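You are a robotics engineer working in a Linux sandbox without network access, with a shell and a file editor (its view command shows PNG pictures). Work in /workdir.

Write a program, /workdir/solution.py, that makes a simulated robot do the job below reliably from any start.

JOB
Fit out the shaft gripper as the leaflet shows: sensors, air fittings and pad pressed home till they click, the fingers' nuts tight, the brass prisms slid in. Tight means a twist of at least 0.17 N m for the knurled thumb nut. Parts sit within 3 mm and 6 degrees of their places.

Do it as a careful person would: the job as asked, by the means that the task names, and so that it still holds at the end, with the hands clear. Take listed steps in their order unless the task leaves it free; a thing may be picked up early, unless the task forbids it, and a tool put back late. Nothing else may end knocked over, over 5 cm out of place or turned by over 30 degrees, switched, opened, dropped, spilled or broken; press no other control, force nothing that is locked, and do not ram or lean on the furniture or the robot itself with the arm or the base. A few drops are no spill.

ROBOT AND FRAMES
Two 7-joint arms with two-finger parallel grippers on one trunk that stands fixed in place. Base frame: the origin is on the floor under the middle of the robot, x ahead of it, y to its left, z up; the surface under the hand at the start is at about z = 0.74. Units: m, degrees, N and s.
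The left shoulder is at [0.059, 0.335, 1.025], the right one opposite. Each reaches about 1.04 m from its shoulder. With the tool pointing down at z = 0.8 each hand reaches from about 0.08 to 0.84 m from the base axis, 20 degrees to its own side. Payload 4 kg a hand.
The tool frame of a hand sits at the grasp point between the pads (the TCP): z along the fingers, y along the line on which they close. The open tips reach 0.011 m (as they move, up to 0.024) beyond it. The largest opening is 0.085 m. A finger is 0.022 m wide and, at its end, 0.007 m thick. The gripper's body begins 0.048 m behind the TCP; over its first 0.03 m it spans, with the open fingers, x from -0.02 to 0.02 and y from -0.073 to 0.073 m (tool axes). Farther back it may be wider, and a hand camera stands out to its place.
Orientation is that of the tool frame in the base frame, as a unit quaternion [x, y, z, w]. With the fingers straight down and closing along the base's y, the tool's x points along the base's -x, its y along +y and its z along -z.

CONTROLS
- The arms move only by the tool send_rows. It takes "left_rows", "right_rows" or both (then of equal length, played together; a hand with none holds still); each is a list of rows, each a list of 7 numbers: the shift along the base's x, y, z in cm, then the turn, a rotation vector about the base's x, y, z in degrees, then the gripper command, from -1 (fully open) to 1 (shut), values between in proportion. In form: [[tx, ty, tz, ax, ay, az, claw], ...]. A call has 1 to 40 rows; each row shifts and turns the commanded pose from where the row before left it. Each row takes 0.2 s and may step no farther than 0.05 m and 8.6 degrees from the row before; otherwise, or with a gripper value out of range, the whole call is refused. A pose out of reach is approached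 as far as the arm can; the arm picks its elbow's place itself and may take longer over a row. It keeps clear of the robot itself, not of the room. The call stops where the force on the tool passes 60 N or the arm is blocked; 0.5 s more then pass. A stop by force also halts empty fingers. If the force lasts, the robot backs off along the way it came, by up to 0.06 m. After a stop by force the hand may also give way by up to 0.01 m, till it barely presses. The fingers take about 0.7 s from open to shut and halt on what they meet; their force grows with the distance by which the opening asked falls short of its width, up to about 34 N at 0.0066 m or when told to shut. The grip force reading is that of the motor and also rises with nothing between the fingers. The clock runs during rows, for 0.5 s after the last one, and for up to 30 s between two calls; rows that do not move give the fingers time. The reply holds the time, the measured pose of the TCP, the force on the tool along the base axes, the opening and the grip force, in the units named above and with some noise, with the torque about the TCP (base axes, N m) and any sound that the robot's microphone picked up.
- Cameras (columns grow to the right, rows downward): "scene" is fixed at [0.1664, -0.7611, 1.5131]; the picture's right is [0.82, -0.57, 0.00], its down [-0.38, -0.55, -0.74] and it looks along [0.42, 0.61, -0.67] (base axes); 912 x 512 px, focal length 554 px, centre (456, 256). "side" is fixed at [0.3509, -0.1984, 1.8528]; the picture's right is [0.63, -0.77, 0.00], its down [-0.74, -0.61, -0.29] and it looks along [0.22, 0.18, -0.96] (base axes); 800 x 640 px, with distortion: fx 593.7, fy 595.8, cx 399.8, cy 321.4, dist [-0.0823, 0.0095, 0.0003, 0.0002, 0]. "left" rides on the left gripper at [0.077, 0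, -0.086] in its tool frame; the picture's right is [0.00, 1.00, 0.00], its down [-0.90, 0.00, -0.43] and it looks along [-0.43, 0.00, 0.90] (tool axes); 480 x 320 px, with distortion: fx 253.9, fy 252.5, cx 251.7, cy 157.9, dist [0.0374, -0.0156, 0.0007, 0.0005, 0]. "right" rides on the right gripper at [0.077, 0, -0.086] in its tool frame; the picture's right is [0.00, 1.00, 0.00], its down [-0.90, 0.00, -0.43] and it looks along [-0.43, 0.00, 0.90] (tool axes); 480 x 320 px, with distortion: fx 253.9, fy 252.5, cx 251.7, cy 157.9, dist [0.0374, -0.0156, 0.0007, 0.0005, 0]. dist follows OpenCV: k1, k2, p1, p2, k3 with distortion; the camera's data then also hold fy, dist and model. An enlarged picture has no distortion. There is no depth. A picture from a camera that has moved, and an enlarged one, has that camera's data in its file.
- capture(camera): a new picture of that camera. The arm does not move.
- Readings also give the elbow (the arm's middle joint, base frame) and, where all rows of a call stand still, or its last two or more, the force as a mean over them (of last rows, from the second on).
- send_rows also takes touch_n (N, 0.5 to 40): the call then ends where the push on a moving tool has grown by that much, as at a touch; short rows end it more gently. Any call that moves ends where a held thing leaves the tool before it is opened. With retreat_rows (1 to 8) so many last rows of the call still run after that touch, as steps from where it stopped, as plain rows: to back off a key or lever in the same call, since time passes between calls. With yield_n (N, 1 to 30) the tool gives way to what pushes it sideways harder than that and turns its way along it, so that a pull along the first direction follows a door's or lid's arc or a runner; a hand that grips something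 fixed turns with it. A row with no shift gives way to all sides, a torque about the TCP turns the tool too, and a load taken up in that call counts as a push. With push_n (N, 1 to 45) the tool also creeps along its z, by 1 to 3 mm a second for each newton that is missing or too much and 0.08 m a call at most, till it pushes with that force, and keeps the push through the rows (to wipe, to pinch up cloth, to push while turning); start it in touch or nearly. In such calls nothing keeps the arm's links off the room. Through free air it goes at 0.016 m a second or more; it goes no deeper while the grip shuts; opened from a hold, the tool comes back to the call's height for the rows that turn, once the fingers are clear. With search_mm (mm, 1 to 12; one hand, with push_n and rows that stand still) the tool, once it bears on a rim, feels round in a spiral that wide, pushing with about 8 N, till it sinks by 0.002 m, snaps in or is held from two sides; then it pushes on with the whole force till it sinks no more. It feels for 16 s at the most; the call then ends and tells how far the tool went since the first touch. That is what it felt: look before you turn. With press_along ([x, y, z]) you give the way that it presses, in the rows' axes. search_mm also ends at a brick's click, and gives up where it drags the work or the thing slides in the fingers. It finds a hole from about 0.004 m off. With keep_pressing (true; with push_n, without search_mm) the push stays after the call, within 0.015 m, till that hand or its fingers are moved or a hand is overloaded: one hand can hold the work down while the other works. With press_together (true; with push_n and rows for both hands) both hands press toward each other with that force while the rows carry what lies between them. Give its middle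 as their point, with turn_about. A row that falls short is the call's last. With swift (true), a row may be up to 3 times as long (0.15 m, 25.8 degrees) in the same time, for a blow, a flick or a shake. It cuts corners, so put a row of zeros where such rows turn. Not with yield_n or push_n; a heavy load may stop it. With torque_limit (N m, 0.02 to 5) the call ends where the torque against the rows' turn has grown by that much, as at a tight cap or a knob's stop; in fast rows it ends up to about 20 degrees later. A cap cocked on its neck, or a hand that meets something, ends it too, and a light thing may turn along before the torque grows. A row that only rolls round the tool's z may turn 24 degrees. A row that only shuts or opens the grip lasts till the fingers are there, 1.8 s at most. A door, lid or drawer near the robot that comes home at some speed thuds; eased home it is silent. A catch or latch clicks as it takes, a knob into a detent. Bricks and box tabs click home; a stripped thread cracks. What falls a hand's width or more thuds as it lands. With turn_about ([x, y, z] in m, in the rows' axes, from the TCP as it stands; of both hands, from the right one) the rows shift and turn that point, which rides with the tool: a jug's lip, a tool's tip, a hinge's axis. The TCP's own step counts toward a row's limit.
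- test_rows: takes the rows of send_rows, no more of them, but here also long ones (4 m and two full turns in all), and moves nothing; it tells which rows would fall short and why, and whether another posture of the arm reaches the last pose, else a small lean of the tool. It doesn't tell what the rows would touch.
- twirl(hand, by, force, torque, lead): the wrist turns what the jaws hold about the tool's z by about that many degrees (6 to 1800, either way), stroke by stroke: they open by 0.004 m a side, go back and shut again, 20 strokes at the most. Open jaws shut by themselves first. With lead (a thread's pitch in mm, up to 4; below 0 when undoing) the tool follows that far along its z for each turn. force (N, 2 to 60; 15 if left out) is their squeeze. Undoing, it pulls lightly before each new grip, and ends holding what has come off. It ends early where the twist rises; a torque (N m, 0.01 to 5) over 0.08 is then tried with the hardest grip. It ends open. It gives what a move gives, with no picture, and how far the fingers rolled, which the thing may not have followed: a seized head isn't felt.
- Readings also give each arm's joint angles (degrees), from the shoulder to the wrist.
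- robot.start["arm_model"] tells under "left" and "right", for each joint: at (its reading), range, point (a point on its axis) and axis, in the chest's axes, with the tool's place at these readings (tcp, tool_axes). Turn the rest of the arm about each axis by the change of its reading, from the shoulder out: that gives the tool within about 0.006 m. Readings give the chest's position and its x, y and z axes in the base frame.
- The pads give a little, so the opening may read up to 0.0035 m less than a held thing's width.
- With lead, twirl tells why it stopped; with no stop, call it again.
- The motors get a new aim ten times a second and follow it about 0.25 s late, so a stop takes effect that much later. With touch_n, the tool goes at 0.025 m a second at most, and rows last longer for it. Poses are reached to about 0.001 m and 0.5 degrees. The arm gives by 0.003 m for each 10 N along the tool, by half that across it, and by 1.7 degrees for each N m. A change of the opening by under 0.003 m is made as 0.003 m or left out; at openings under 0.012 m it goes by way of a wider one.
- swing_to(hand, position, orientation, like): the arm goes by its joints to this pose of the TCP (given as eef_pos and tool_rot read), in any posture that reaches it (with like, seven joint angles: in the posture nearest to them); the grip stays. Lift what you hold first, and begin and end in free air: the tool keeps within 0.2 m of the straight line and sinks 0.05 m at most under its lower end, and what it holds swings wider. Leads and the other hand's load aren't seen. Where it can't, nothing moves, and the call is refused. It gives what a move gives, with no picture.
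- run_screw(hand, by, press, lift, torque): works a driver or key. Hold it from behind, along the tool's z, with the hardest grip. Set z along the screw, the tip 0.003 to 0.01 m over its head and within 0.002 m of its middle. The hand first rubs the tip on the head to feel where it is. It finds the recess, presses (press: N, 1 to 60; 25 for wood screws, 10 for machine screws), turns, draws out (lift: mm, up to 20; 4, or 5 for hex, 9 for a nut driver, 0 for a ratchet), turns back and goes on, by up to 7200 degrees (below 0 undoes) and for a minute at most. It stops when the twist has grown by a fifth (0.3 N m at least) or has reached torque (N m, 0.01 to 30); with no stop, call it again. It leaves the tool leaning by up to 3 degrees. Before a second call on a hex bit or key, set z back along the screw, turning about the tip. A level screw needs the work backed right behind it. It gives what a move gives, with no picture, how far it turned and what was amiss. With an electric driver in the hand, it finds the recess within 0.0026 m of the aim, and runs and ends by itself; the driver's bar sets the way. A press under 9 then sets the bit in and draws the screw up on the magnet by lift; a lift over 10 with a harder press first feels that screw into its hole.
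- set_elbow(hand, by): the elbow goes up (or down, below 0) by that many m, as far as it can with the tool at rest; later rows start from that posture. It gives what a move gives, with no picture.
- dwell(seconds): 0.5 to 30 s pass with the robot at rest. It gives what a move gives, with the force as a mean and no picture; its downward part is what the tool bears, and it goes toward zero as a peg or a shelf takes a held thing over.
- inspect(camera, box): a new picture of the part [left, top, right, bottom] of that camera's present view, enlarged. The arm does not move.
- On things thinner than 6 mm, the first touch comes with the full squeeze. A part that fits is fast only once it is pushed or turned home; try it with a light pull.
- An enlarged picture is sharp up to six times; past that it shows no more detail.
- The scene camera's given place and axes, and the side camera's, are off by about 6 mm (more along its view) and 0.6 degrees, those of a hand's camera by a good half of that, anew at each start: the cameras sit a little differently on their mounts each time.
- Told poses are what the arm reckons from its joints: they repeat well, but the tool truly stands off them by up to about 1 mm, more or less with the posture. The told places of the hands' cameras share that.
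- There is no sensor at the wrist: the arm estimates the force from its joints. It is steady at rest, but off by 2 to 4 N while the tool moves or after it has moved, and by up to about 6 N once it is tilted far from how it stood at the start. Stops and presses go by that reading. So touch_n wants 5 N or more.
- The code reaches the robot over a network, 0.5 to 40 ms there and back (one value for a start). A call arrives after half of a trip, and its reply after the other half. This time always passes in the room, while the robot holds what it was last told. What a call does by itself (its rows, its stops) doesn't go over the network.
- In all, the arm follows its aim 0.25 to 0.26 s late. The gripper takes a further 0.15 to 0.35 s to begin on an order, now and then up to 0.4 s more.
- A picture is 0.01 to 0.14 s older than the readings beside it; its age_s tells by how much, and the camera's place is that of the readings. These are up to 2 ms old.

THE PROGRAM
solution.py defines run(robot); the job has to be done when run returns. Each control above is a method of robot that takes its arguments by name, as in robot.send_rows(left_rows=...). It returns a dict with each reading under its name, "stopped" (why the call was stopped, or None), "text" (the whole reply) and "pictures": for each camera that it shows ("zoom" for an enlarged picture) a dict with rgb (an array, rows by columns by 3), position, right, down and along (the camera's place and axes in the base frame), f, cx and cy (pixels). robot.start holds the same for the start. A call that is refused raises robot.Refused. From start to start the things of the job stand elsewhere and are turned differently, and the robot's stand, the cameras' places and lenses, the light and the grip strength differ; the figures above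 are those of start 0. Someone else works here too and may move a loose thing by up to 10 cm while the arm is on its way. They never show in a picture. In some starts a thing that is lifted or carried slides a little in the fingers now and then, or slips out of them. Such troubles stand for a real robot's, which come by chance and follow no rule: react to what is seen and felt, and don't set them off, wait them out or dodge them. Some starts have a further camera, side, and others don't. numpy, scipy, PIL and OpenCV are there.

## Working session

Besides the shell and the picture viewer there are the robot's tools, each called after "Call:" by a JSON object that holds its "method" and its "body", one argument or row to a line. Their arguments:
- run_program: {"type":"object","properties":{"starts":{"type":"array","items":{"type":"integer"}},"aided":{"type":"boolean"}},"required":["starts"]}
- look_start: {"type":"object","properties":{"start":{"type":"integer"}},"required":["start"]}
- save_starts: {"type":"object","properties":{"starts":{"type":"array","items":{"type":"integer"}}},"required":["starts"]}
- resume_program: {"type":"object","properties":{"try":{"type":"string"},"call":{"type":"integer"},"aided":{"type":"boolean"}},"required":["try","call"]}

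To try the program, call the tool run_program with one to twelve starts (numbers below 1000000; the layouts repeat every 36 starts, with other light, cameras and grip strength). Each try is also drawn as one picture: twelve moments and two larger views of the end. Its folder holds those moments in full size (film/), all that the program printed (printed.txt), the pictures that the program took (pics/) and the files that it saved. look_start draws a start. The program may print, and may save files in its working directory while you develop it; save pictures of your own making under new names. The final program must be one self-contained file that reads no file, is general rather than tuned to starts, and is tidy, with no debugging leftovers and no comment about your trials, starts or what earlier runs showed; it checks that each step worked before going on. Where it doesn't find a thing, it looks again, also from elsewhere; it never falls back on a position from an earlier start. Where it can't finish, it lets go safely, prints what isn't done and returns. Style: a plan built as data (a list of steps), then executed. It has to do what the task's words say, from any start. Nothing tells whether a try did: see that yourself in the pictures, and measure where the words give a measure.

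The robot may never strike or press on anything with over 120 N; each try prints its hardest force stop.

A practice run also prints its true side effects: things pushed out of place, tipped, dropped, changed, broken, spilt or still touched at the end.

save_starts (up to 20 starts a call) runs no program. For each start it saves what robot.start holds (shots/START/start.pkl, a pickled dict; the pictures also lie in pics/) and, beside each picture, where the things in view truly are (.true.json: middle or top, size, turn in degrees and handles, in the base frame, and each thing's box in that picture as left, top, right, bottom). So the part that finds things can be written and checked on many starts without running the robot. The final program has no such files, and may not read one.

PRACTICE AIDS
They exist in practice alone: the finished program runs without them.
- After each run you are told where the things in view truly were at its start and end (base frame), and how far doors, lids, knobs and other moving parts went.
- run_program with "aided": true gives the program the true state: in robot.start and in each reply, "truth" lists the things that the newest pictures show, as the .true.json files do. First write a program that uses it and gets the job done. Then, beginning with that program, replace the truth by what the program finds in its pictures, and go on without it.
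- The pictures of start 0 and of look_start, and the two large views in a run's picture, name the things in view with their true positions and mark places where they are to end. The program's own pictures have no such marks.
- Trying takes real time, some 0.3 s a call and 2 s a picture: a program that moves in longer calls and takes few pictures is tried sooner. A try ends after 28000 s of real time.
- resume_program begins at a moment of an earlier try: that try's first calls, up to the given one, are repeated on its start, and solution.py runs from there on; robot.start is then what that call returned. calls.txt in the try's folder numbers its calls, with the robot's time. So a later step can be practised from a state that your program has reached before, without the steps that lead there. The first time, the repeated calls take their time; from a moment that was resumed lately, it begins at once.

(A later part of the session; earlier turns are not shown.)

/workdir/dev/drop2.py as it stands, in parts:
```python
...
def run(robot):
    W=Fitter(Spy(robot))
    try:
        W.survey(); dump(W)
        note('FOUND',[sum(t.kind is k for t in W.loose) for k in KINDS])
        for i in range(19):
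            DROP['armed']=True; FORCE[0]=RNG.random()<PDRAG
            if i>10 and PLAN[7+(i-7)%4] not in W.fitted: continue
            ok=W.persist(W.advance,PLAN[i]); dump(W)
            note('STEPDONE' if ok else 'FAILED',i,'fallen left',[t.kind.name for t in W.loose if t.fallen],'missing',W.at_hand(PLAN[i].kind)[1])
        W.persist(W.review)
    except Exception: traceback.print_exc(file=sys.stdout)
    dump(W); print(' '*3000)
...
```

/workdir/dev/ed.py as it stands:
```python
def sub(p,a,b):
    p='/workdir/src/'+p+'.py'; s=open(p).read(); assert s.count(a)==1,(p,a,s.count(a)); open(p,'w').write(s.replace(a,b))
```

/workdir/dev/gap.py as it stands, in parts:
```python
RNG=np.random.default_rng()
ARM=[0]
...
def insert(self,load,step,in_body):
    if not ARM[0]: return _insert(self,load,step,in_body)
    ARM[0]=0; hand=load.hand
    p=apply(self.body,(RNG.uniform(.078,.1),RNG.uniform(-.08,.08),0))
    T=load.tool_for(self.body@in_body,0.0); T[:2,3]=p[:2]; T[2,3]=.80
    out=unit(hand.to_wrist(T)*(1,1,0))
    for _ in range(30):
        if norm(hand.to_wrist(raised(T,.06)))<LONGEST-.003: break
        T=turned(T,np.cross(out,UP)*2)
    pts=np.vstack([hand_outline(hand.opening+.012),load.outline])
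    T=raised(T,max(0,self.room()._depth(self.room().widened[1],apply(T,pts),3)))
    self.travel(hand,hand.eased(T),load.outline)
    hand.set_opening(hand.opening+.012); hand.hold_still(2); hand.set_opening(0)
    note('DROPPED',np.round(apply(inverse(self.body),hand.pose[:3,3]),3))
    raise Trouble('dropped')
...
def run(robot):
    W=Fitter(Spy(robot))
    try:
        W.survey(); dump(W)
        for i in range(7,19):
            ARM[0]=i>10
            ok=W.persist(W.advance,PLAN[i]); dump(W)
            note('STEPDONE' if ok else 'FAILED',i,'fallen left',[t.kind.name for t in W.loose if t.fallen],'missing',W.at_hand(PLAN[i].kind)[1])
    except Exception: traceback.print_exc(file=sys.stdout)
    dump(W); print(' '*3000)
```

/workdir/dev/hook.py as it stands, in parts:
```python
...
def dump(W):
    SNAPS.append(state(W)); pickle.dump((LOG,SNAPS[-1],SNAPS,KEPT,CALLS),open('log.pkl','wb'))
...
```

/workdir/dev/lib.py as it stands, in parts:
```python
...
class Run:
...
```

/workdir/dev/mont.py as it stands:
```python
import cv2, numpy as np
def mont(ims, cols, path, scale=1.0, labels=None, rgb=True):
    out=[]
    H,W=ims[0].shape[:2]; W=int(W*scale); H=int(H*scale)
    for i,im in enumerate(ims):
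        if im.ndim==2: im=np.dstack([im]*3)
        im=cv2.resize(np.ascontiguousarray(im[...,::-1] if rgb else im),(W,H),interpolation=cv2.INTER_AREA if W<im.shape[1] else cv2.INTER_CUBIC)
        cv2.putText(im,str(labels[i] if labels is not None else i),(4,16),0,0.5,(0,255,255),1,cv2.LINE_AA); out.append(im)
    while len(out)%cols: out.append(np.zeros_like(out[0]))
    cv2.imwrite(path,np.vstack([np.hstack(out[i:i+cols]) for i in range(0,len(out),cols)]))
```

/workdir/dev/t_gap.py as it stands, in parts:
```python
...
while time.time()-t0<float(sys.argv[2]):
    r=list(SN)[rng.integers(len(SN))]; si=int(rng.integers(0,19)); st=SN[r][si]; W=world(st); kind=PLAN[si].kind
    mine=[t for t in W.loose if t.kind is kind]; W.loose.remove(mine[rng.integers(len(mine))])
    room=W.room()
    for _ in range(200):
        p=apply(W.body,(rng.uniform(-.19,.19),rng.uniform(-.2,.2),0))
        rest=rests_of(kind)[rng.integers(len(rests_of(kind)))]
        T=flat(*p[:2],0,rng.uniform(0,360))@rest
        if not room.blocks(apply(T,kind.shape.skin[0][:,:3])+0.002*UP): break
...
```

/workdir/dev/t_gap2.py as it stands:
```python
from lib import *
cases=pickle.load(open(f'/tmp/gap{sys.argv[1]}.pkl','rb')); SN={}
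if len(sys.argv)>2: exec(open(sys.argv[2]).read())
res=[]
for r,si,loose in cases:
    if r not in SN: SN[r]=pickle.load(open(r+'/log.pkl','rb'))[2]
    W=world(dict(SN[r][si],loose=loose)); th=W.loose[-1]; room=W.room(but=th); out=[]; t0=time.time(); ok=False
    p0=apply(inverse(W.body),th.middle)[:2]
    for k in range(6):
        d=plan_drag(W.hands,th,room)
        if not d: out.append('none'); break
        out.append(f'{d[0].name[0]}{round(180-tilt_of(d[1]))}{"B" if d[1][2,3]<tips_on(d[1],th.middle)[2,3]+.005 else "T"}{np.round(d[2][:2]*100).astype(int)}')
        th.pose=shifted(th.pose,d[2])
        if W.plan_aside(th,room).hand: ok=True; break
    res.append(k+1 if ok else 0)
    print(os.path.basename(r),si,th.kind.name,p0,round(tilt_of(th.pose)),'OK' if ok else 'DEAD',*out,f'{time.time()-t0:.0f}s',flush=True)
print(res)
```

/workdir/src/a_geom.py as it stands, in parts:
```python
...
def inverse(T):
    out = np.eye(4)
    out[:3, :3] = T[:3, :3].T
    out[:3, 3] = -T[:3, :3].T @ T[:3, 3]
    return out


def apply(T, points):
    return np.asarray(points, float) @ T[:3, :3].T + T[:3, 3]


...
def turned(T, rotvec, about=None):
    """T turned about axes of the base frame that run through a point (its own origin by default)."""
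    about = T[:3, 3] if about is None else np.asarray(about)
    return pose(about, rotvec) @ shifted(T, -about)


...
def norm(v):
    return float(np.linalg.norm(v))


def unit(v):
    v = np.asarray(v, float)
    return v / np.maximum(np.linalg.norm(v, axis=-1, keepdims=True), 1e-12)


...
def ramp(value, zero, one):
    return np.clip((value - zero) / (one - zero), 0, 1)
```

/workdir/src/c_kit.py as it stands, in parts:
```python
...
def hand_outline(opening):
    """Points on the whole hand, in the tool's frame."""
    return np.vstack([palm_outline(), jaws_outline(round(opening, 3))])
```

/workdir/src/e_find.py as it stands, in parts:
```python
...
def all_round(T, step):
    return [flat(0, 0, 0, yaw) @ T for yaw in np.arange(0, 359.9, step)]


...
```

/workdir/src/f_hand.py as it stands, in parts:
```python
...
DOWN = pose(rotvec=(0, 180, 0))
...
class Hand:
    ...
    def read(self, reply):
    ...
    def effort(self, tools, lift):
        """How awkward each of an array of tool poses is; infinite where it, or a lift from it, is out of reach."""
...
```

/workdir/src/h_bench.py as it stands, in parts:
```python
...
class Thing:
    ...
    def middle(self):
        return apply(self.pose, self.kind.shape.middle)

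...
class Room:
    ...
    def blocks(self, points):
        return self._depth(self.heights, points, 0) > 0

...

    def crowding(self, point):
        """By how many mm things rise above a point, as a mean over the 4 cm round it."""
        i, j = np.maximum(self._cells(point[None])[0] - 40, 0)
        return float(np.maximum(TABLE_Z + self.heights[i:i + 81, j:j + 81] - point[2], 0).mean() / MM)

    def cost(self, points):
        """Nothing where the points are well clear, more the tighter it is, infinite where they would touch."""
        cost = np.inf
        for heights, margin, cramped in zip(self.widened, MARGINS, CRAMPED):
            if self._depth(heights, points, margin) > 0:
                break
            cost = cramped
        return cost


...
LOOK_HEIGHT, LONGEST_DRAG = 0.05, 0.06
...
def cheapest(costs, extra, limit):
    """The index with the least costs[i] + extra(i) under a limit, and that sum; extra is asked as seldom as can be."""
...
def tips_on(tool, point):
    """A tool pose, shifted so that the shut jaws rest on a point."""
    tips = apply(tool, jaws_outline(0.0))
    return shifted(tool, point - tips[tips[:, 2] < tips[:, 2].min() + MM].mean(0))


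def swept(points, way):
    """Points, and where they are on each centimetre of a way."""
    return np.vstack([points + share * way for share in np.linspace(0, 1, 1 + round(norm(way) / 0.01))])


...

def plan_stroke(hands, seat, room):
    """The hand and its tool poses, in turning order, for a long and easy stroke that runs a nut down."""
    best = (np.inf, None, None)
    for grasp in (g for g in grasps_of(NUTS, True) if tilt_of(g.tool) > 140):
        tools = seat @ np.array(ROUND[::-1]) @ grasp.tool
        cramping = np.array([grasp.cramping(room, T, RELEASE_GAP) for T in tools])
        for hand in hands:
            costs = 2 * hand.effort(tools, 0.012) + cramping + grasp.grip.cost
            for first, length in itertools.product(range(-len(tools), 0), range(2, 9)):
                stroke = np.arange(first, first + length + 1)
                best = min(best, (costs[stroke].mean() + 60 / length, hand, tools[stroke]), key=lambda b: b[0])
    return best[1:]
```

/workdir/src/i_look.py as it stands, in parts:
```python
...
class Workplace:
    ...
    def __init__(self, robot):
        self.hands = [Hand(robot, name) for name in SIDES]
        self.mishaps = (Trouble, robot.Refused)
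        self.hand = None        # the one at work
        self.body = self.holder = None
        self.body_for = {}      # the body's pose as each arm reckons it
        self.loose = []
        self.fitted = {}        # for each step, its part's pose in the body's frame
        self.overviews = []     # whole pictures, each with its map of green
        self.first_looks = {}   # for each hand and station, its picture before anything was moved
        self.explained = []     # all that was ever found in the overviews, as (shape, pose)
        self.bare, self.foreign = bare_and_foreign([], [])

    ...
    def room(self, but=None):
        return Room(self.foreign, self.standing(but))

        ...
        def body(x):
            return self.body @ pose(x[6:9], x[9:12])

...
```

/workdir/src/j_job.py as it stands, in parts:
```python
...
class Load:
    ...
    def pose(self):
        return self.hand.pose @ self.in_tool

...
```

View /workdir/v/a.png

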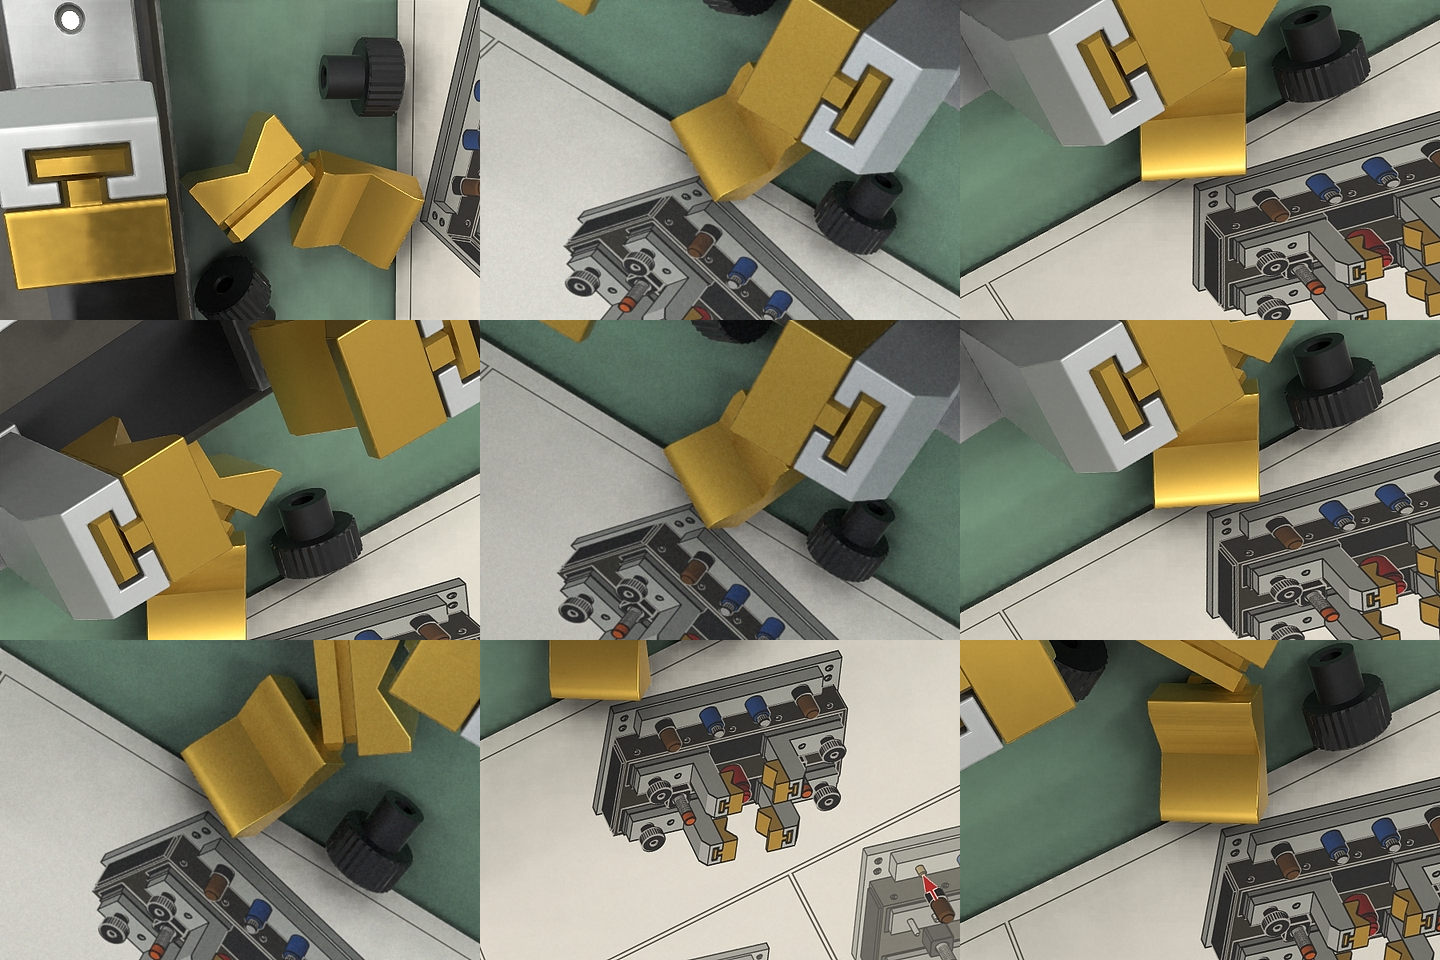

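```bash
cd /workdir/dev; python - <<'EOF'
from lib import *
cases=[]
for r,ks in (('033_start88',(5,6,7,9,10)),('033_start89',(8,9,10,11))):
    R=Run(r); seen=[]
    for si in ks:
        st=R.SNAPS[si]
        gap=[(n,T,s) for n,T,s in st['loose'] if n in('prism','thumb nut') and .06<apply(inverse(st['body']),T[:3,3])[0]<.14 and abs(apply(inverse(st['body']),T[:3,3])[1])<.12]
        rest=[x for x in st['loose'] if not any(x[1] is g[1] for g in gap)]
        for g in gap:
            if not any(norm(g[1][:3,3]-p)<.005 for p in seen):
                seen.append(g[1][:3,3]); cases.append((R.d,si,rest+[g]))
old=pickle.load(open('/tmp/gap0.pkl','rb')); cases+=[old[i] for i in (1,9,12,19,30)]
old=pickle.load(open('/tmp/gap1.pkl','rb')); cases+=[old[i] for i in (15,19,22,23)]
pickle.dump(cases,open('/tmp/gap2.pkl','wb')); print(len(cases))
EOF
cat > newdrag.py <<'EOF'
def plan_drag(hands, thing, room):
    skin = apply(thing.pose, thing.kind.shape.skin[0][:, :3])
    top = skin[np.argmax(skin[:, 2] - 0.5 * np.linalg.norm((skin - thing.middle)[:, :2], axis=1))]
    core = thing.middle + 0.7 * (skin - thing.middle)
    tools = np.array([tips_on(T, top) for lean in (0, 4, 8, 12, 16, 20, 25, 30, 40, 50, 60) for spin in all_round(DOWN, 30)
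                      for T in all_round(turned(spin, (0, lean, 0)), 15 if lean else 360)])
    tools = np.vstack([tools, pose((0.01,0,0)) @ tools])

    def efforts(way):
        return np.array([hand.effort(pose(way) @ tools, 0.02) for hand in hands])

    def openness(way):
        able = np.isfinite(efforts(way)).any(0)
        return min(sum(not room.blocks(apply(T, hand_outline(0.03)[::6]) + way) for T in tools[able][::11]), 60)

    ways = [length * T[:3, 0] for T in all_round(np.eye(4), 15) for length in (0.03, 0.06, 0.1, 0.15)]
    ways = [way for way in ways if not room.blocks(swept(core, way)[len(core):])]
    ok = np.array([np.isfinite(e) and np.isfinite(room.cost(apply(T, hand_outline(0.0)))) for e, T in zip(efforts(np.zeros(3)).min(0), tools)])
    print('  ways',len(ways),'touching poses',ok[:len(ok)//2].sum(),ok[len(ok)//2:].sum())
    for way in sorted(ways, key=lambda way: 100 * norm(way) - openness(way)):
        shift = unit(way) * min(norm(way), LONGEST_DRAG)
        costs = np.where(ok, np.maximum(efforts(0 * shift), efforts(shift)), np.inf)
        i, _ = cheapest(costs.min(0), lambda i: room.cost(swept(apply(tools[i], hand_outline(0.0)), shift)), np.inf)
        if i is not None:
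            return hands[costs[:, i].argmin()], tools[i], shift
    return None
EOF
timeout 550 python t_gap2.py 2 > o1.txt & timeout 550 python t_gap2.py 2 newdrag.py > o2.txt; wait; cat o1.txt o2.txt | cut -c1-170
```

```text
15
033_start88 5 thumb nut [ 0.11  -0.016] 67 DEAD none 3s
033_start88 7 thumb nut [0.114 0.018] 67 DEAD none 3s
033_start88 10 prism [0.096 0.008] 90 DEAD none 3s
033_start89 8 thumb nut [ 0.085 -0.013] 0 DEAD none 6s
033_start89 9 prism [0.079 0.074] 0 OK l20T[3 0] 2s
033_start89 10 prism [ 0.082 -0.018] 90 DEAD none 7s
026_start68 13 thumb nut [0.084 0.01 ] 67 DEAD none 5s
026_start64 13 thumb nut [ 0.163 -0.07 ] 67 DEAD none 4s
026_start70 14 thumb nut [ 0.077 -0.034] 0 DEAD none 3s
026_start70 11 thumb nut [0.076 0.025] 0 DEAD none 4s
026_start68 16 prism [0.085 0.009] 90 DEAD none 5s
026_start67 12 thumb nut [ 0.094 -0.01 ] 0 DEAD none 4s
026_start67 14 thumb nut [0.122 0.009] 0 DEAD none 4s
026_start69 16 prism [0.105 0.017] 90 DEAD none 4s
031_start79 14 thumb nut [ 0.11  -0.015] 67 DEAD none 4s
[0, 0, 0, 0, 1, 0, 0, 0, 0, 0, 0, 0, 0, 0, 0]
  ways 31 touching poses 8 1
033_start88 5 thumb nut [ 0.11  -0.016] 67 OK r30T[-2 -6] 2s
  ways 31 touching poses 12 0
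  ways 32 touching poses 8 0
033_start88 7 thumb nut [0.114 0.018] 67 OK l25T[1 3] l40T[-2  6] 3s
  ways 25 touching poses 1 0
  ways 30 touching poses 91 96
033_start88 10 prism [0.096 0.008] 90 OK l40T[0 6] l12T[2 6] 4s
  ways 41 touching poses 10 31
  ways 40 touching poses 78 124
033_start89 8 thumb nut [ 0.085 -0.013] 0 OK r30T[ 2 -3] l25T[3 0] 3s
  ways 41 touching poses 148 384
033_start89 9 prism [0.079 0.074] 0 OK l8T[3 0] 1s
  ways 33 touching poses 10 61
033_start89 10 prism [ 0.082 -0.018] 90 OK r16T[ 4 -4] 1s
  ways 47 touching poses 0 2
026_start68 13 thumb nut [0.084 0.01 ] 67 DEAD none 1s
  ways 40 touching poses 8 0
026_start64 13 thumb nut [ 0.163 -0.07 ] 67 OK r25T[-2  2] 1s
  ways 41 touching poses 0 0
026_start70 14 thumb nut [ 0.077 -0.034] 0 DEAD none 1s
  ways 40 touching poses 0 0
026_start70 11 thumb nut [0.076 0.025] 0 DEAD none 1s
  ways 43 touching poses 0 0
026_start68 16 prism [0.085 0.009] 90 DEAD none 1s
  ways 49 touching poses 0 0
026_start67 12 thumb nut [ 0.094 -0.01 ] 0 DEAD none 1s
  ways 59 touching poses 13 49
026_start67 14 thumb nut [0.122 0.009] 0 OK l30T[ 2 -3] 2s
  ways 36 touching poses 7 8
026_start69 16 prism [0.105 0.017] 90 OK l30T[0 6] 1s
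  ways 51 touching poses 6 12
031_start79 14 thumb nut [ 0.11  -0.015] 67 OK r40T[ 2 -6] 1s
[1, 2, 2, 2, 1, 1, 0, 1, 0, 0, 0, 0, 1, 1, 1]
```

```bash
cd /workdir/dev; python - <<'EOF'
s=open('../src/h_bench.py').read()
a=s.index('def plan_drag('); b=s.index('def plan_stroke(')
new='''def plan_drag(hands, thing, room):
    """A hand, its pose with the shut jaws on top of a thing, and the shift that draws the thing toward the open."""
    skin = apply(thing.pose, thing.kind.shape.skin[0][:, :3])
    top = skin[np.argmax(skin[:, 2] - 0.5 * np.linalg.norm((skin - thing.middle)[:, :2], axis=1))]
    core, shut, ajar = thing.middle + 0.7 * (skin - thing.middle), hand_outline(0.0), hand_outline(0.03)[::6]
    on_top = np.array([tips_on(T, top) for lean in (0, 4, 8, 12, 16, 20, 25, 30, 40, 50) for spin in all_round(DOWN, 30)
                       for T in all_round(turned(spin, (0, lean, 0)), 15 if lean else 360)])

    def efforts(tools):
        return np.array([hand.effort(tools, 0.02) for hand in hands])

    def possible(tools, outline):
        tools = tools[np.isfinite(efforts(tools)).any(0)]
        return tools[[not room.blocks(apply(T, outline)) for T in tools]]

    starts = possible(on_top, shut)
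    ways = [length * T[:3, 0] for T in all_round(np.eye(4), 15) for length in (0.03, 0.06, 0.1, 0.15)]
    ways = [way for way in ways if not room.blocks(swept(core, way)[len(core):])]
    for way in sorted(ways, key=lambda way: 100 * norm(way) - min(len(possible(pose(way) @ on_top[::5], ajar)), 60)):
        shift = unit(way) * min(norm(way), LONGEST_DRAG)
        costs = np.maximum(efforts(starts), efforts(pose(shift) @ starts))
        i, _ = cheapest(costs.min(0), lambda i: room.cost(swept(apply(starts[i], shut), shift)), np.inf)
        if i is not None:
            return hands[costs[:, i].argmin()], starts[i], shift
    return None


'''
open('../src/h_bench.py','w').write(s[:a]+new+s[b:])
EOF
(timeout 550 python t_gap2.py 2; timeout 300 python t_gap2.py 1) > o1.txt & timeout 550 python t_gap2.py 0 > o2.txt; wait; cat o1.txt o2.txt | cut -c1-170 | grep -E "DEAD|^\[|[0-9][0-9]s$|033_"
```

```text
033_start88 5 thumb nut [ 0.11  -0.016] 67 OK r30T[-2 -6] 2s
033_start88 7 thumb nut [0.114 0.018] 67 OK l25T[1 3] l40T[-2  6] 3s
033_start88 10 prism [0.096 0.008] 90 OK l40T[0 6] l12T[1 3] l12T[2 3] 5s
033_start89 8 thumb nut [ 0.085 -0.013] 0 OK r30T[ 0 -6] r8T[ 0 -3] 3s
033_start89 9 prism [0.079 0.074] 0 OK l8T[3 0] 1s
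033_start89 10 prism [ 0.082 -0.018] 90 OK r30T[ 2 -3] r12T[3 0] 2s
026_start68 13 thumb nut [0.084 0.01 ] 67 DEAD none 1s
026_start70 14 thumb nut [ 0.077 -0.034] 0 DEAD none 0s
026_start70 11 thumb nut [0.076 0.025] 0 DEAD none 0s
026_start68 16 prism [0.085 0.009] 90 DEAD none 1s
026_start67 12 thumb nut [ 0.094 -0.01 ] 0 DEAD none 1s
[1, 2, 3, 2, 1, 2, 0, 1, 0, 0, 0, 0, 1, 1, 1]
026_start67 8 finger [0.149 0.182] 137 DEAD l20T[3 0] l25T[1 3] l25T[1 3] l25T[0 3] l25T[0 3] l25T[0 3] 7s
026_start67 12 thumb nut [ 0.094 -0.01 ] 0 DEAD none 1s
[1, 1, 1, 1, 1, 1, 1, 1, 1, 1, 1, 1, 0, 2, 1, 0, 1, 1, 1, 1, 1, 1, 1, 1, 3, 1, 1, 2]
026_start68 13 thumb nut [0.084 0.01 ] 67 DEAD none 1s
031_start78 8 finger [ 0.17  -0.075] 137 OK r12T[1 3] r16T[0 3] r16T[0 3] r20T[0 3] r20T[0 3] r20T[0 3] 12s
026_start70 14 thumb nut [ 0.077 -0.034] 0 DEAD none 0s
026_start70 11 thumb nut [0.076 0.025] 0 DEAD none 0s
026_start68 16 prism [0.085 0.009] 90 DEAD none 1s
[1, 0, 1, 1, 1, 1, 6, 1, 1, 1, 1, 1, 0, 1, 1, 4, 1, 1, 2, 0, 1, 1, 1, 1, 1, 1, 1, 1, 1, 1, 0, 1, 1]
```

```bash
cd /workdir/dev; sed -n 1,58p ../src/c_kit.py | grep -n "DECK_TOP\|MANIFOLD_TOP\|SLIDE_TOP" | head -3; sed -e 's/rng.uniform(-.19,.19),rng.uniform(-.2,.2)/rng.uniform(-.055,.055),rng.uniform(-.115,.115)/' -e 's/T=flat(\*p\[:2\],0,/T=flat(*p[:2],DECK_TOP*MM,/' -e 's/range(200)/range(3000)/' -e 's/si=int(rng.integers(0,19))/si=int(rng.choice([0,1,2,3,4,5,6,11,12,13,14,15,16,17,18]))/' t_gap.py > t_deck.py; python t_deck.py 4 120 > o1.txt & python t_deck.py 5 120 > o2.txt; wait; tail -1 o1.txt; tail -1 o2.txt; cat > olddrag.py <<'EOF'
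def plan_drag(hands, thing, room):
    skin = apply(thing.pose, thing.kind.shape.skin[0][:, :3])
    top = skin[np.argmax(skin[:, 2] - 0.5 * np.linalg.norm((skin - thing.middle)[:, :2], axis=1))]
    core = thing.middle + 0.7 * (skin - thing.middle)
    tools = np.array([tips_on(T, top) for lean in (0, 15, 30, 45) for spin in all_round(DOWN, 45)
                      for T in all_round(turned(spin, (0, lean, 0)), 30)])
    ways = [.03 * T[:3, 0] for T in all_round(np.eye(4), 15)]
    for way in sorted(ways, key=lambda way: room.crowding(thing.middle + way) + 10 * norm(thing.middle + way)):
        if not any(room.blocks(core + share * way) for share in (0.3, 0.5, 0.7, 1)):
            swept = cache(lambda i: max(room.cost(apply(tools[i], hand_outline(0.0)) + s * way) for s in (0, 0.5, 1)))
            (i, _), hand = min(((cheapest(hand.effort(tools, 0.02), swept, np.inf), hand) for hand in hands),
                               key=lambda choice: choice[0][1])
            if i is not None:
                return hand, tools[i], way
    return None
EOF
timeout 400 python t_gap2.py 4 > o1.txt & timeout 400 python t_gap2.py 4 olddrag.py > o2.txt; wait; cat o1.txt | cut -c1-170; tail -1 o2.txt
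```

```text
7:DECK_TOP, SLIDE_TOP, MANIFOLD_TOP = 51.0, 60.0, 30.0
13:              box(-95.4, -68.6, -99.4, 99.4, 11.7, MANIFOLD_TOP, "metal"),
14:              box(-57.7, 57.7, -118.5, 118.5, 11.7, DECK_TOP, "black"),
79 of 255
82 of 254
031_start82 14 thumb nut [0.008 0.101] 90 OK l4T[1 3] 1s
031_start82 11 thumb nut [0.002 0.033] 0 DEAD none 2s
031_start76 13 thumb nut [ 0.002 -0.036] 180 DEAD none 2s
026_start68 15 prism [-0.004 -0.089] 0 OK r0T[ 0 -3] 3s
026_start66 14 thumb nut [-0.022  0.012] 0 OK l8T[-3  0] 2s
026_start62 11 thumb nut [-0.004  0.091] 0 OK l4T[2 3] 1s
031_start78 18 prism [-0.002 -0.094] 90 OK r0T[-1 -3] 1s
026_start64 3 throttle valve [-0.03   0.002] 90 OK r8T[-3  1] 3s
026_start64 13 thumb nut [0.039 0.014] 67 OK r8T[3 0] 1s
026_start62 15 prism [-0.032 -0.011] 0 OK r8T[-1  3] 2s
026_start62 12 thumb nut [ 0.003 -0.098] 67 OK l0T[-2 -2] r0T[3 0] 5s
026_start70 14 thumb nut [-0.043  0.001] 67 OK r50T[-2  2] 1s
026_start70 12 thumb nut [ 0.001 -0.095] 90 OK r8T[-2 -3] 1s
031_start78 16 prism [-0.045  0.013] 90 OK l40T[-3 -1] 1s
026_start70 13 thumb nut [0.03  0.012] 0 OK l20T[ 3 -2] l20T[5 3] 3s
026_start62 12 thumb nut [0.018 0.02 ] 90 DEAD none 1s
031_start80 13 thumb nut [-0.004  0.094] 90 OK l4T[2 3] 1s
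031_start82 16 prism [ 0.051 -0.008] 90 OK r4T[3 0] r12T[3 0] 3s
026_start62 15 prism [-0.032  0.005] 90 OK r50T[-3  1] 1s
026_start70 2 sensor [0.001 0.1  ] 90 OK l16T[2 3] 2s
031_start78 18 prism [-0.054 -0.004] 90 OK l50T[-3  0] 1s
026_start66 14 thumb nut [-0.001 -0.031] 0 DEAD none 3s
031_start78 15 prism [ 0.041 -0.007] 90 OK r0T[3 0] r4T[3 0] 3s
026_start70 12 thumb nut [ 0.053 -0.007] 0 OK l25T[6 2] 1s
031_start82 18 prism [-0.033 -0.012] 90 OK l0T[-3  1] 1s
031_start82 12 thumb nut [-0.    -0.037] 180 DEAD none 1s
031_start78 12 thumb nut [-0.007 -0.031] 180 DEAD none 1s
026_start68 14 thumb nut [ 0.03  -0.012] 90 OK l25T[6 0] 1s
026_start66 12 thumb nut [0.035 0.011] 0 OK l20T[3 0] 2s
031_start78 18 prism [-0.005  0.033] 0 DEAD none 1s
026_start70 14 thumb nut [-0.041 -0.   ] 67 OK r40T[-2  2] l40T[-1  3] l40T[-3  1] 6s
026_start66 13 thumb nut [-0.035  0.01 ] 67 OK r20T[-3  1] 2s
026_start66 12 thumb nut [ 0.005 -0.025] 0 DEAD none 2s
026_start64 18 prism [-0.005 -0.094] 90 OK r0T[-1 -3] 1s
026_start64 17 prism [-0.033 -0.002] 90 OK r0T[-3  1] 1s
031_start78 15 prism [-0.04  -0.009] 90 OK r12T[-2  2] l40T[ 1 -3] 3s
031_start80 18 prism [-0.052 -0.007] 90 OK r50T[-3  1] 1s
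026_start62 17 prism [-0.051 -0.005] 90 OK r0T[-3  1] 1s
031_start76 12 thumb nut [-0.008  0.038] 180 DEAD none 1s
026_start66 16 prism [ 0.029 -0.005] 90 DEAD none 1s
031_start80 18 prism [-0.002 -0.022] 90 DEAD none 1s
031_start76 14 thumb nut [0.001 0.088] 67 OK l0T[1 3] 1s
031_start78 14 thumb nut [0.003 0.032] 180 DEAD none 2s
031_start80 18 prism [ 0.    -0.104] 90 OK r0T[-2 -3] 1s
031_start82 15 prism [-0.051 -0.002] 90 OK l0T[-3  0] 1s
031_start78 12 thumb nut [0.002 0.028] 67 DEAD none 2s
026_start70 3 throttle valve [-0.005 -0.093] 90 OK r20T[-1 -3] 1s
031_start78 13 thumb nut [ 0.034 -0.012] 0 OK r8T[3 0] 2s
026_start66 11 thumb nut [0.007 0.026] 90 DEAD none 1s
031_start78 18 prism [-0.041 -0.006] 90 OK l50T[-3  1] 1s
026_start62 16 prism [-0.034 -0.003] 90 OK r4T[-3  1] r4T[-3 -2] 3s
031_start80 11 thumb nut [0.025 0.009] 0 OK r16T[3 0] 1s
026_start62 11 thumb nut [-0.036  0.008] 67 OK r8T[-3  1] 2s
026_start62 16 prism [ 0.005 -0.104] 90 OK r0T[-2 -3] 1s
026_start66 13 thumb nut [-0.004  0.091] 180 OK l4T[2 3] 2s
026_start70 6 silencer [ 0.042 -0.008] 92 OK l20T[3 0] 1s
026_start62 13 thumb nut [-0.012  0.023] 0 DEAD none 1s
031_start78 12 thumb nut [-0.   -0.09] 90 OK r0T[-1 -3] 1s
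031_start82 12 thumb nut [-0.004  0.1  ] 67 OK l0T[2 2] 2s
026_start70 14 thumb nut [ 0.006 -0.097] 90 OK l16T[-2 -3] 1s
026_start64 13 thumb nut [ 0.051 -0.002] 67 OK r8T[3 0] 1s
031_start76 14 thumb nut [-0.03  0.  ] 90 OK l4T[-3  1] r40T[-1  3] 4s
026_start70 18 prism [-0.046 -0.012] 90 OK r50T[-2  2] 1s
026_start70 13 thumb nut [0.003 0.034] 180 DEAD none 1s
026_start64 12 thumb nut [-0.006  0.033] 90 DEAD none 1s
031_start82 13 thumb nut [-0.045  0.002] 90 OK l0T[-3  0] 3s
031_start78 18 prism [-0.031 -0.01 ] 0 OK l30T[-3  1] 1s
031_start80 18 prism [-0.012 -0.024] 90 DEAD none 1s
031_start80 11 thumb nut [0.005 0.094] 90 OK l0T[1 3] 2s
026_start70 15 prism [-0.037  0.006] 90 DEAD l8T[-3  1] r25T[ 1 -3] l50T[2 3] l8T[-3 -2] l0T[3 0] r50T[-2  2] 8s
031_start78 13 thumb nut [ 0.025 -0.019] 0 DEAD none 1s
026_start66 14 thumb nut [0.005 0.029] 90 DEAD none 2s
031_start82 16 prism [-0.031  0.004] 90 DEAD r4T[-3  1] l50T[ 2 -3] l50T[-1  3] l50T[ 1 -3] l50T[-1  3] l50T[ 1 -3] 12s
031_start82 15 prism [-0.03   0.009] 90 OK l0T[-3  0] 2s
026_start70 11 thumb nut [0.036 0.004] 0 OK l25T[6 2] 2s
026_start62 18 prism [ 0.036 -0.001] 90 DEAD none 1s
026_start70 13 thumb nut [ 0.008 -0.026] 180 DEAD none 1s
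031_start82 15 prism [-0.053  0.005] 90 OK l4T[-3 -1] 1s
026_start66 11 thumb nut [-0.024  0.009] 67 OK l16T[-3  0] 2s
[1, 0, 0, 1, 1, 1, 1, 1, 1, 1, 2, 1, 1, 1, 2, 0, 1, 2, 1, 1, 1, 0, 2, 1, 1, 0, 0, 1, 1, 0, 3, 1, 0, 1, 1, 2, 1, 1, 0, 0, 0, 1, 0, 1, 1, 0, 1, 1, 0, 1, 2, 1, 1, 1, 1, 1, 0
[1, 0, 0, 1, 1, 1, 1, 1, 1, 1, 1, 1, 1, 1, 2, 0, 1, 2, 1, 1, 1, 0, 2, 1, 1, 0, 0, 1, 1, 0, 2, 1, 0, 1, 1, 1, 1, 1, 0, 0, 0, 2, 0, 1, 1, 0, 1, 1, 0, 1, 0, 1, 1, 1, 1, 1, 0, 1, 1, 1, 1, 1, 2, 0, 0, 1, 1, 0, 1, 0, 0, 0, 1, 1, 2, 0, 0, 1, 1]
```

```bash
cd /workdir/dev; python - <<'EOF'
from ed import sub
s=open('../src/h_bench.py').read()
a=s.index('    starts = possible(on_top, shut)'); b=s.index('def plan_stroke(')
new='''    starts, least, drag = possible(on_top, shut), np.inf, None
    for length, T in itertools.product((0.03, 0.06, 0.1, 0.15), all_round(np.eye(4), 15)):
        way, shift = length * T[:3, 0], min(length, LONGEST_DRAG) * T[:3, 0]
        if room.blocks(swept(core, way)[len(core):]):
            continue
        shut_in = 100 * ramp(len(possible(pose(way) @ on_top[::5], ajar)), 60, 0) ** 2
        costs = np.maximum(efforts(starts), efforts(pose(shift) @ starts)) + shut_in + 100 * length
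        i, cost = cheapest(costs.min(0), lambda i: room.cost(swept(apply(starts[i], shut), shift)), least)
        if i is not None:
            least, drag = cost, (hands[costs[:, i].argmin()], starts[i], shift)
    return drag


'''
s=s[:a]+new+s[b:]
a=s.index('    def crowding('); b=s.index('    def cost(self, points)')
open('../src/h_bench.py','w').write(s[:a]+s[b:])
EOF
grep -n crowding ../src/*; (timeout 550 python t_gap2.py 0; timeout 300 python t_gap2.py 1) > o1.txt & timeout 550 python t_gap2.py 4 > o2.txt; wait; cat o1.txt | cut -c1-170 | grep -E "DEAD|^\[|[0-9][0-9]s$|033_"; grep -v "DEAD none" o2.txt | cut -c1-150
```

```text
026_start68 13 thumb nut [0.084 0.01 ] 67 DEAD none 1s
026_start70 14 thumb nut [ 0.077 -0.034] 0 DEAD none 1s
026_start68 4 throttle valve [0.078 0.056] 90 OK r12T[ 2 -3] r12T[ 0 -3] r12T[ 0 -3] r8T[-1 -3] r8T[ 2 -2] 11s
026_start70 11 thumb nut [0.076 0.025] 0 DEAD none 1s
026_start68 16 prism [0.085 0.009] 90 DEAD none 1s
[1, 0, 1, 1, 1, 1, 2, 1, 2, 1, 2, 2, 0, 1, 1, 1, 1, 1, 5, 0, 2, 2, 1, 1, 1, 1, 1, 1, 1, 1, 0, 1, 1]
026_start67 8 finger [0.149 0.182] 137 DEAD l16T[-3  0] l12T[-2 -2] l8T[1 3] l8T[-1 -3] l8T[1 3] l8T[-1 -3] 10s
026_start67 12 thumb nut [ 0.094 -0.01 ] 0 DEAD none 1s
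[1, 2, 1, 1, 2, 1, 1, 1, 1, 1, 1, 1, 0, 2, 1, 0, 1, 2, 1, 1, 1, 2, 1, 1, 1, 2, 1, 2]
031_start82 14 thumb nut [0.008 0.101] 90 OK l4T[-1  3] 3s
026_start68 15 prism [-0.004 -0.089] 0 OK r0T[ 0 -3] 3s
026_start66 14 thumb nut [-0.022  0.012] 0 OK l4T[-3 -1] 2s
026_start62 11 thumb nut [-0.004  0.091] 0 OK l0T[1 3] 1s
031_start78 18 prism [-0.002 -0.094] 90 OK r0T[-1 -3] 1s
026_start64 3 throttle valve [-0.03   0.002] 90 OK r8T[-3 -2] 2s
026_start64 13 thumb nut [0.039 0.014] 67 OK r8T[3 0] 2s
026_start62 15 prism [-0.032 -0.011] 0 OK r0T[-2  2] 2s
026_start62 12 thumb nut [ 0.003 -0.098] 67 OK l0T[ 0 -3] 1s
026_start70 14 thumb nut [-0.043  0.001] 67 OK l0T[-3  0] 2s
026_start70 12 thumb nut [ 0.001 -0.095] 90 OK r8T[-2 -3] 1s
031_start78 16 prism [-0.045  0.013] 90 OK l40T[-3 -1] 1s
026_start70 13 thumb nut [0.03  0.012] 0 OK r25T[ 3 -1] l20T[3 0] 3s
031_start80 13 thumb nut [-0.004  0.094] 90 OK l0T[0 3] 1s
031_start82 16 prism [ 0.051 -0.008] 90 OK r4T[3 0] r4T[ 0 -3] 4s
026_start62 15 prism [-0.032  0.005] 90 OK r0T[-3  0] 2s
026_start70 2 sensor [0.001 0.1  ] 90 OK l0T[0 3] 3s
031_start78 18 prism [-0.054 -0.004] 90 OK l50T[-3  0] 1s
031_start78 15 prism [ 0.041 -0.007] 90 OK r0T[3 1] r0T[ 3 -2] 4s
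026_start70 12 thumb nut [ 0.053 -0.007] 0 OK l20T[3 1] l20T[3 5] 3s
031_start82 18 prism [-0.033 -0.012] 90 OK l0T[-3  1] 2s
026_start68 14 thumb nut [ 0.03  -0.012] 90 OK r16T[3 1] r12T[3 0] 5s
026_start66 12 thumb nut [0.035 0.011] 0 OK l20T[3 0] 3s
026_start70 14 thumb nut [-0.041 -0.   ] 67 OK l0T[-3  1] 3s
026_start66 13 thumb nut [-0.035  0.01 ] 67 OK l0T[-3  0] 4s
026_start64 18 prism [-0.005 -0.094] 90 OK r0T[ 0 -3] 2s
026_start64 17 prism [-0.033 -0.002] 90 OK r4T[-3  1] 2s
031_start78 15 prism [-0.04  -0.009] 90 OK r0T[-3  1] 2s
031_start80 18 prism [-0.052 -0.007] 90 OK l40T[-3  1] 1s
026_start62 17 prism [-0.051 -0.005] 90 OK r0T[-3  1] 1s
031_start76 14 thumb nut [0.001 0.088] 67 OK l0T[1 3] 2s
031_start80 18 prism [ 0.    -0.104] 90 OK r0T[-2 -3] 2s
031_start82 15 prism [-0.051 -0.002] 90 OK l0T[-3  0] 1s
026_start70 3 throttle valve [-0.005 -0.093] 90 OK r20T[-1 -3] 2s
031_start78 13 thumb nut [ 0.034 -0.012] 0 OK r8T[2 2] 4s
031_start78 18 prism [-0.041 -0.006] 90 OK l4T[-3  0] 2s
026_start62 16 prism [-0.034 -0.003] 90 OK r0T[-3  1] r0T[-3 -1] 3s
031_start80 11 thumb nut [0.025 0.009] 0 OK r8T[ 3 -1] 2s
026_start62 11 thumb nut [-0.036  0.008] 67 OK r0T[-3  0] 3s
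026_start62 16 prism [ 0.005 -0.104] 90 OK r0T[-2 -3] 1s
026_start66 13 thumb nut [-0.004  0.091] 180 OK l4T[2 3] 2s
026_start70 6 silencer [ 0.042 -0.008] 92 OK l16T[3 1] 1s
031_start78 12 thumb nut [-0.   -0.09] 90 OK r0T[-1 -3] 1s
031_start82 12 thumb nut [-0.004  0.1  ] 67 OK l0T[0 3] 1s
026_start70 14 thumb nut [ 0.006 -0.097] 90 OK l16T[-2 -3] 2s
026_start64 13 thumb nut [ 0.051 -0.002] 67 OK r4T[ 3 -1] 1s
031_start76 14 thumb nut [-0.03  0.  ] 90 OK l4T[-3  0] 2s
026_start70 18 prism [-0.046 -0.012] 90 OK r8T[-3  1] l8T[-3  1] 4s
031_start82 13 thumb nut [-0.045  0.002] 90 OK l0T[-3  0] 2s
031_start78 18 prism [-0.031 -0.01 ] 0 OK r0T[-3  1] 2s
031_start80 11 thumb nut [0.005 0.094] 90 OK l0T[-1  3] 2s
026_start70 15 prism [-0.037  0.006] 90 DEAD l0T[-3  0] l0T[ 3 -1] l0T[-3  1] l0T[ 3 -1] l0T[-3  1] l0T[ 3 -1] 6s
031_start82 16 prism [-0.031  0.004] 90 OK l0T[-3  0] 2s
031_start82 15 prism [-0.03   0.009] 90 OK l0T[-3  0] 2s
026_start70 11 thumb nut [0.036 0.004] 0 OK l16T[3 0] l20T[3 0] 3s
031_start82 15 prism [-0.053  0.005] 90 OK l4T[-3 -1] 1s
026_start66 11 thumb nut [-0.024  0.009] 67 OK l8T[-3 -2] l0T[-3  1] 5s
[1, 0, 0, 1, 1, 1, 1, 1, 1, 1, 1, 1, 1, 1, 2, 0, 1, 2, 1, 1, 1, 0, 2, 2, 1, 0, 0, 2, 1, 0, 1, 1, 0, 1, 1, 1, 1, 1, 0, 0, 0, 1, 0, 1, 1, 0, 1, 1, 0, 1,
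```

```bash
cd /workdir/dev; python - <<'EOF'
from ed import sub
sub('i_look','        self.mishaps = (Trouble, robot.Refused)\n','        self.mishaps = (Trouble, robot.Refused, ValueError, cv2.error)     # the last two from a fit that breaks down\n')
s=open('gap.py').read()
s=s.replace("p=apply(self.body,(RNG.uniform(.078,.1),RNG.uniform(-.08,.08),0))","p=apply(self.body,(RNG.uniform(.078,.1),RNG.uniform(-.05,.05),0) if ARM[1] else (RNG.uniform(-.04,.04),RNG.uniform(-.02,.02),0) if RNG.random()<.6 else (0,RNG.choice([-.095,.095]),0))")
s=s.replace("ARM=[0]","ARM=[0,0]").replace("ARM[0]=i>10","left=[t for t in W.loose if t.fallen or norm((t.middle-W.body[:3,3])[:2])<.125]; ARM[1]=RNG.random()<.5 if not left else left[0].middle[2]>.77; ARM[0]=i>10 and len(left)<2")
s=s.replace("for i in range(7,19):","for i in range(19):")
open('gap.py','w').write(s)
EOF
cd ..; python build.py full gap; awk 'length>120' src/* | grep -v "note("
```

```text
2245 lines
```

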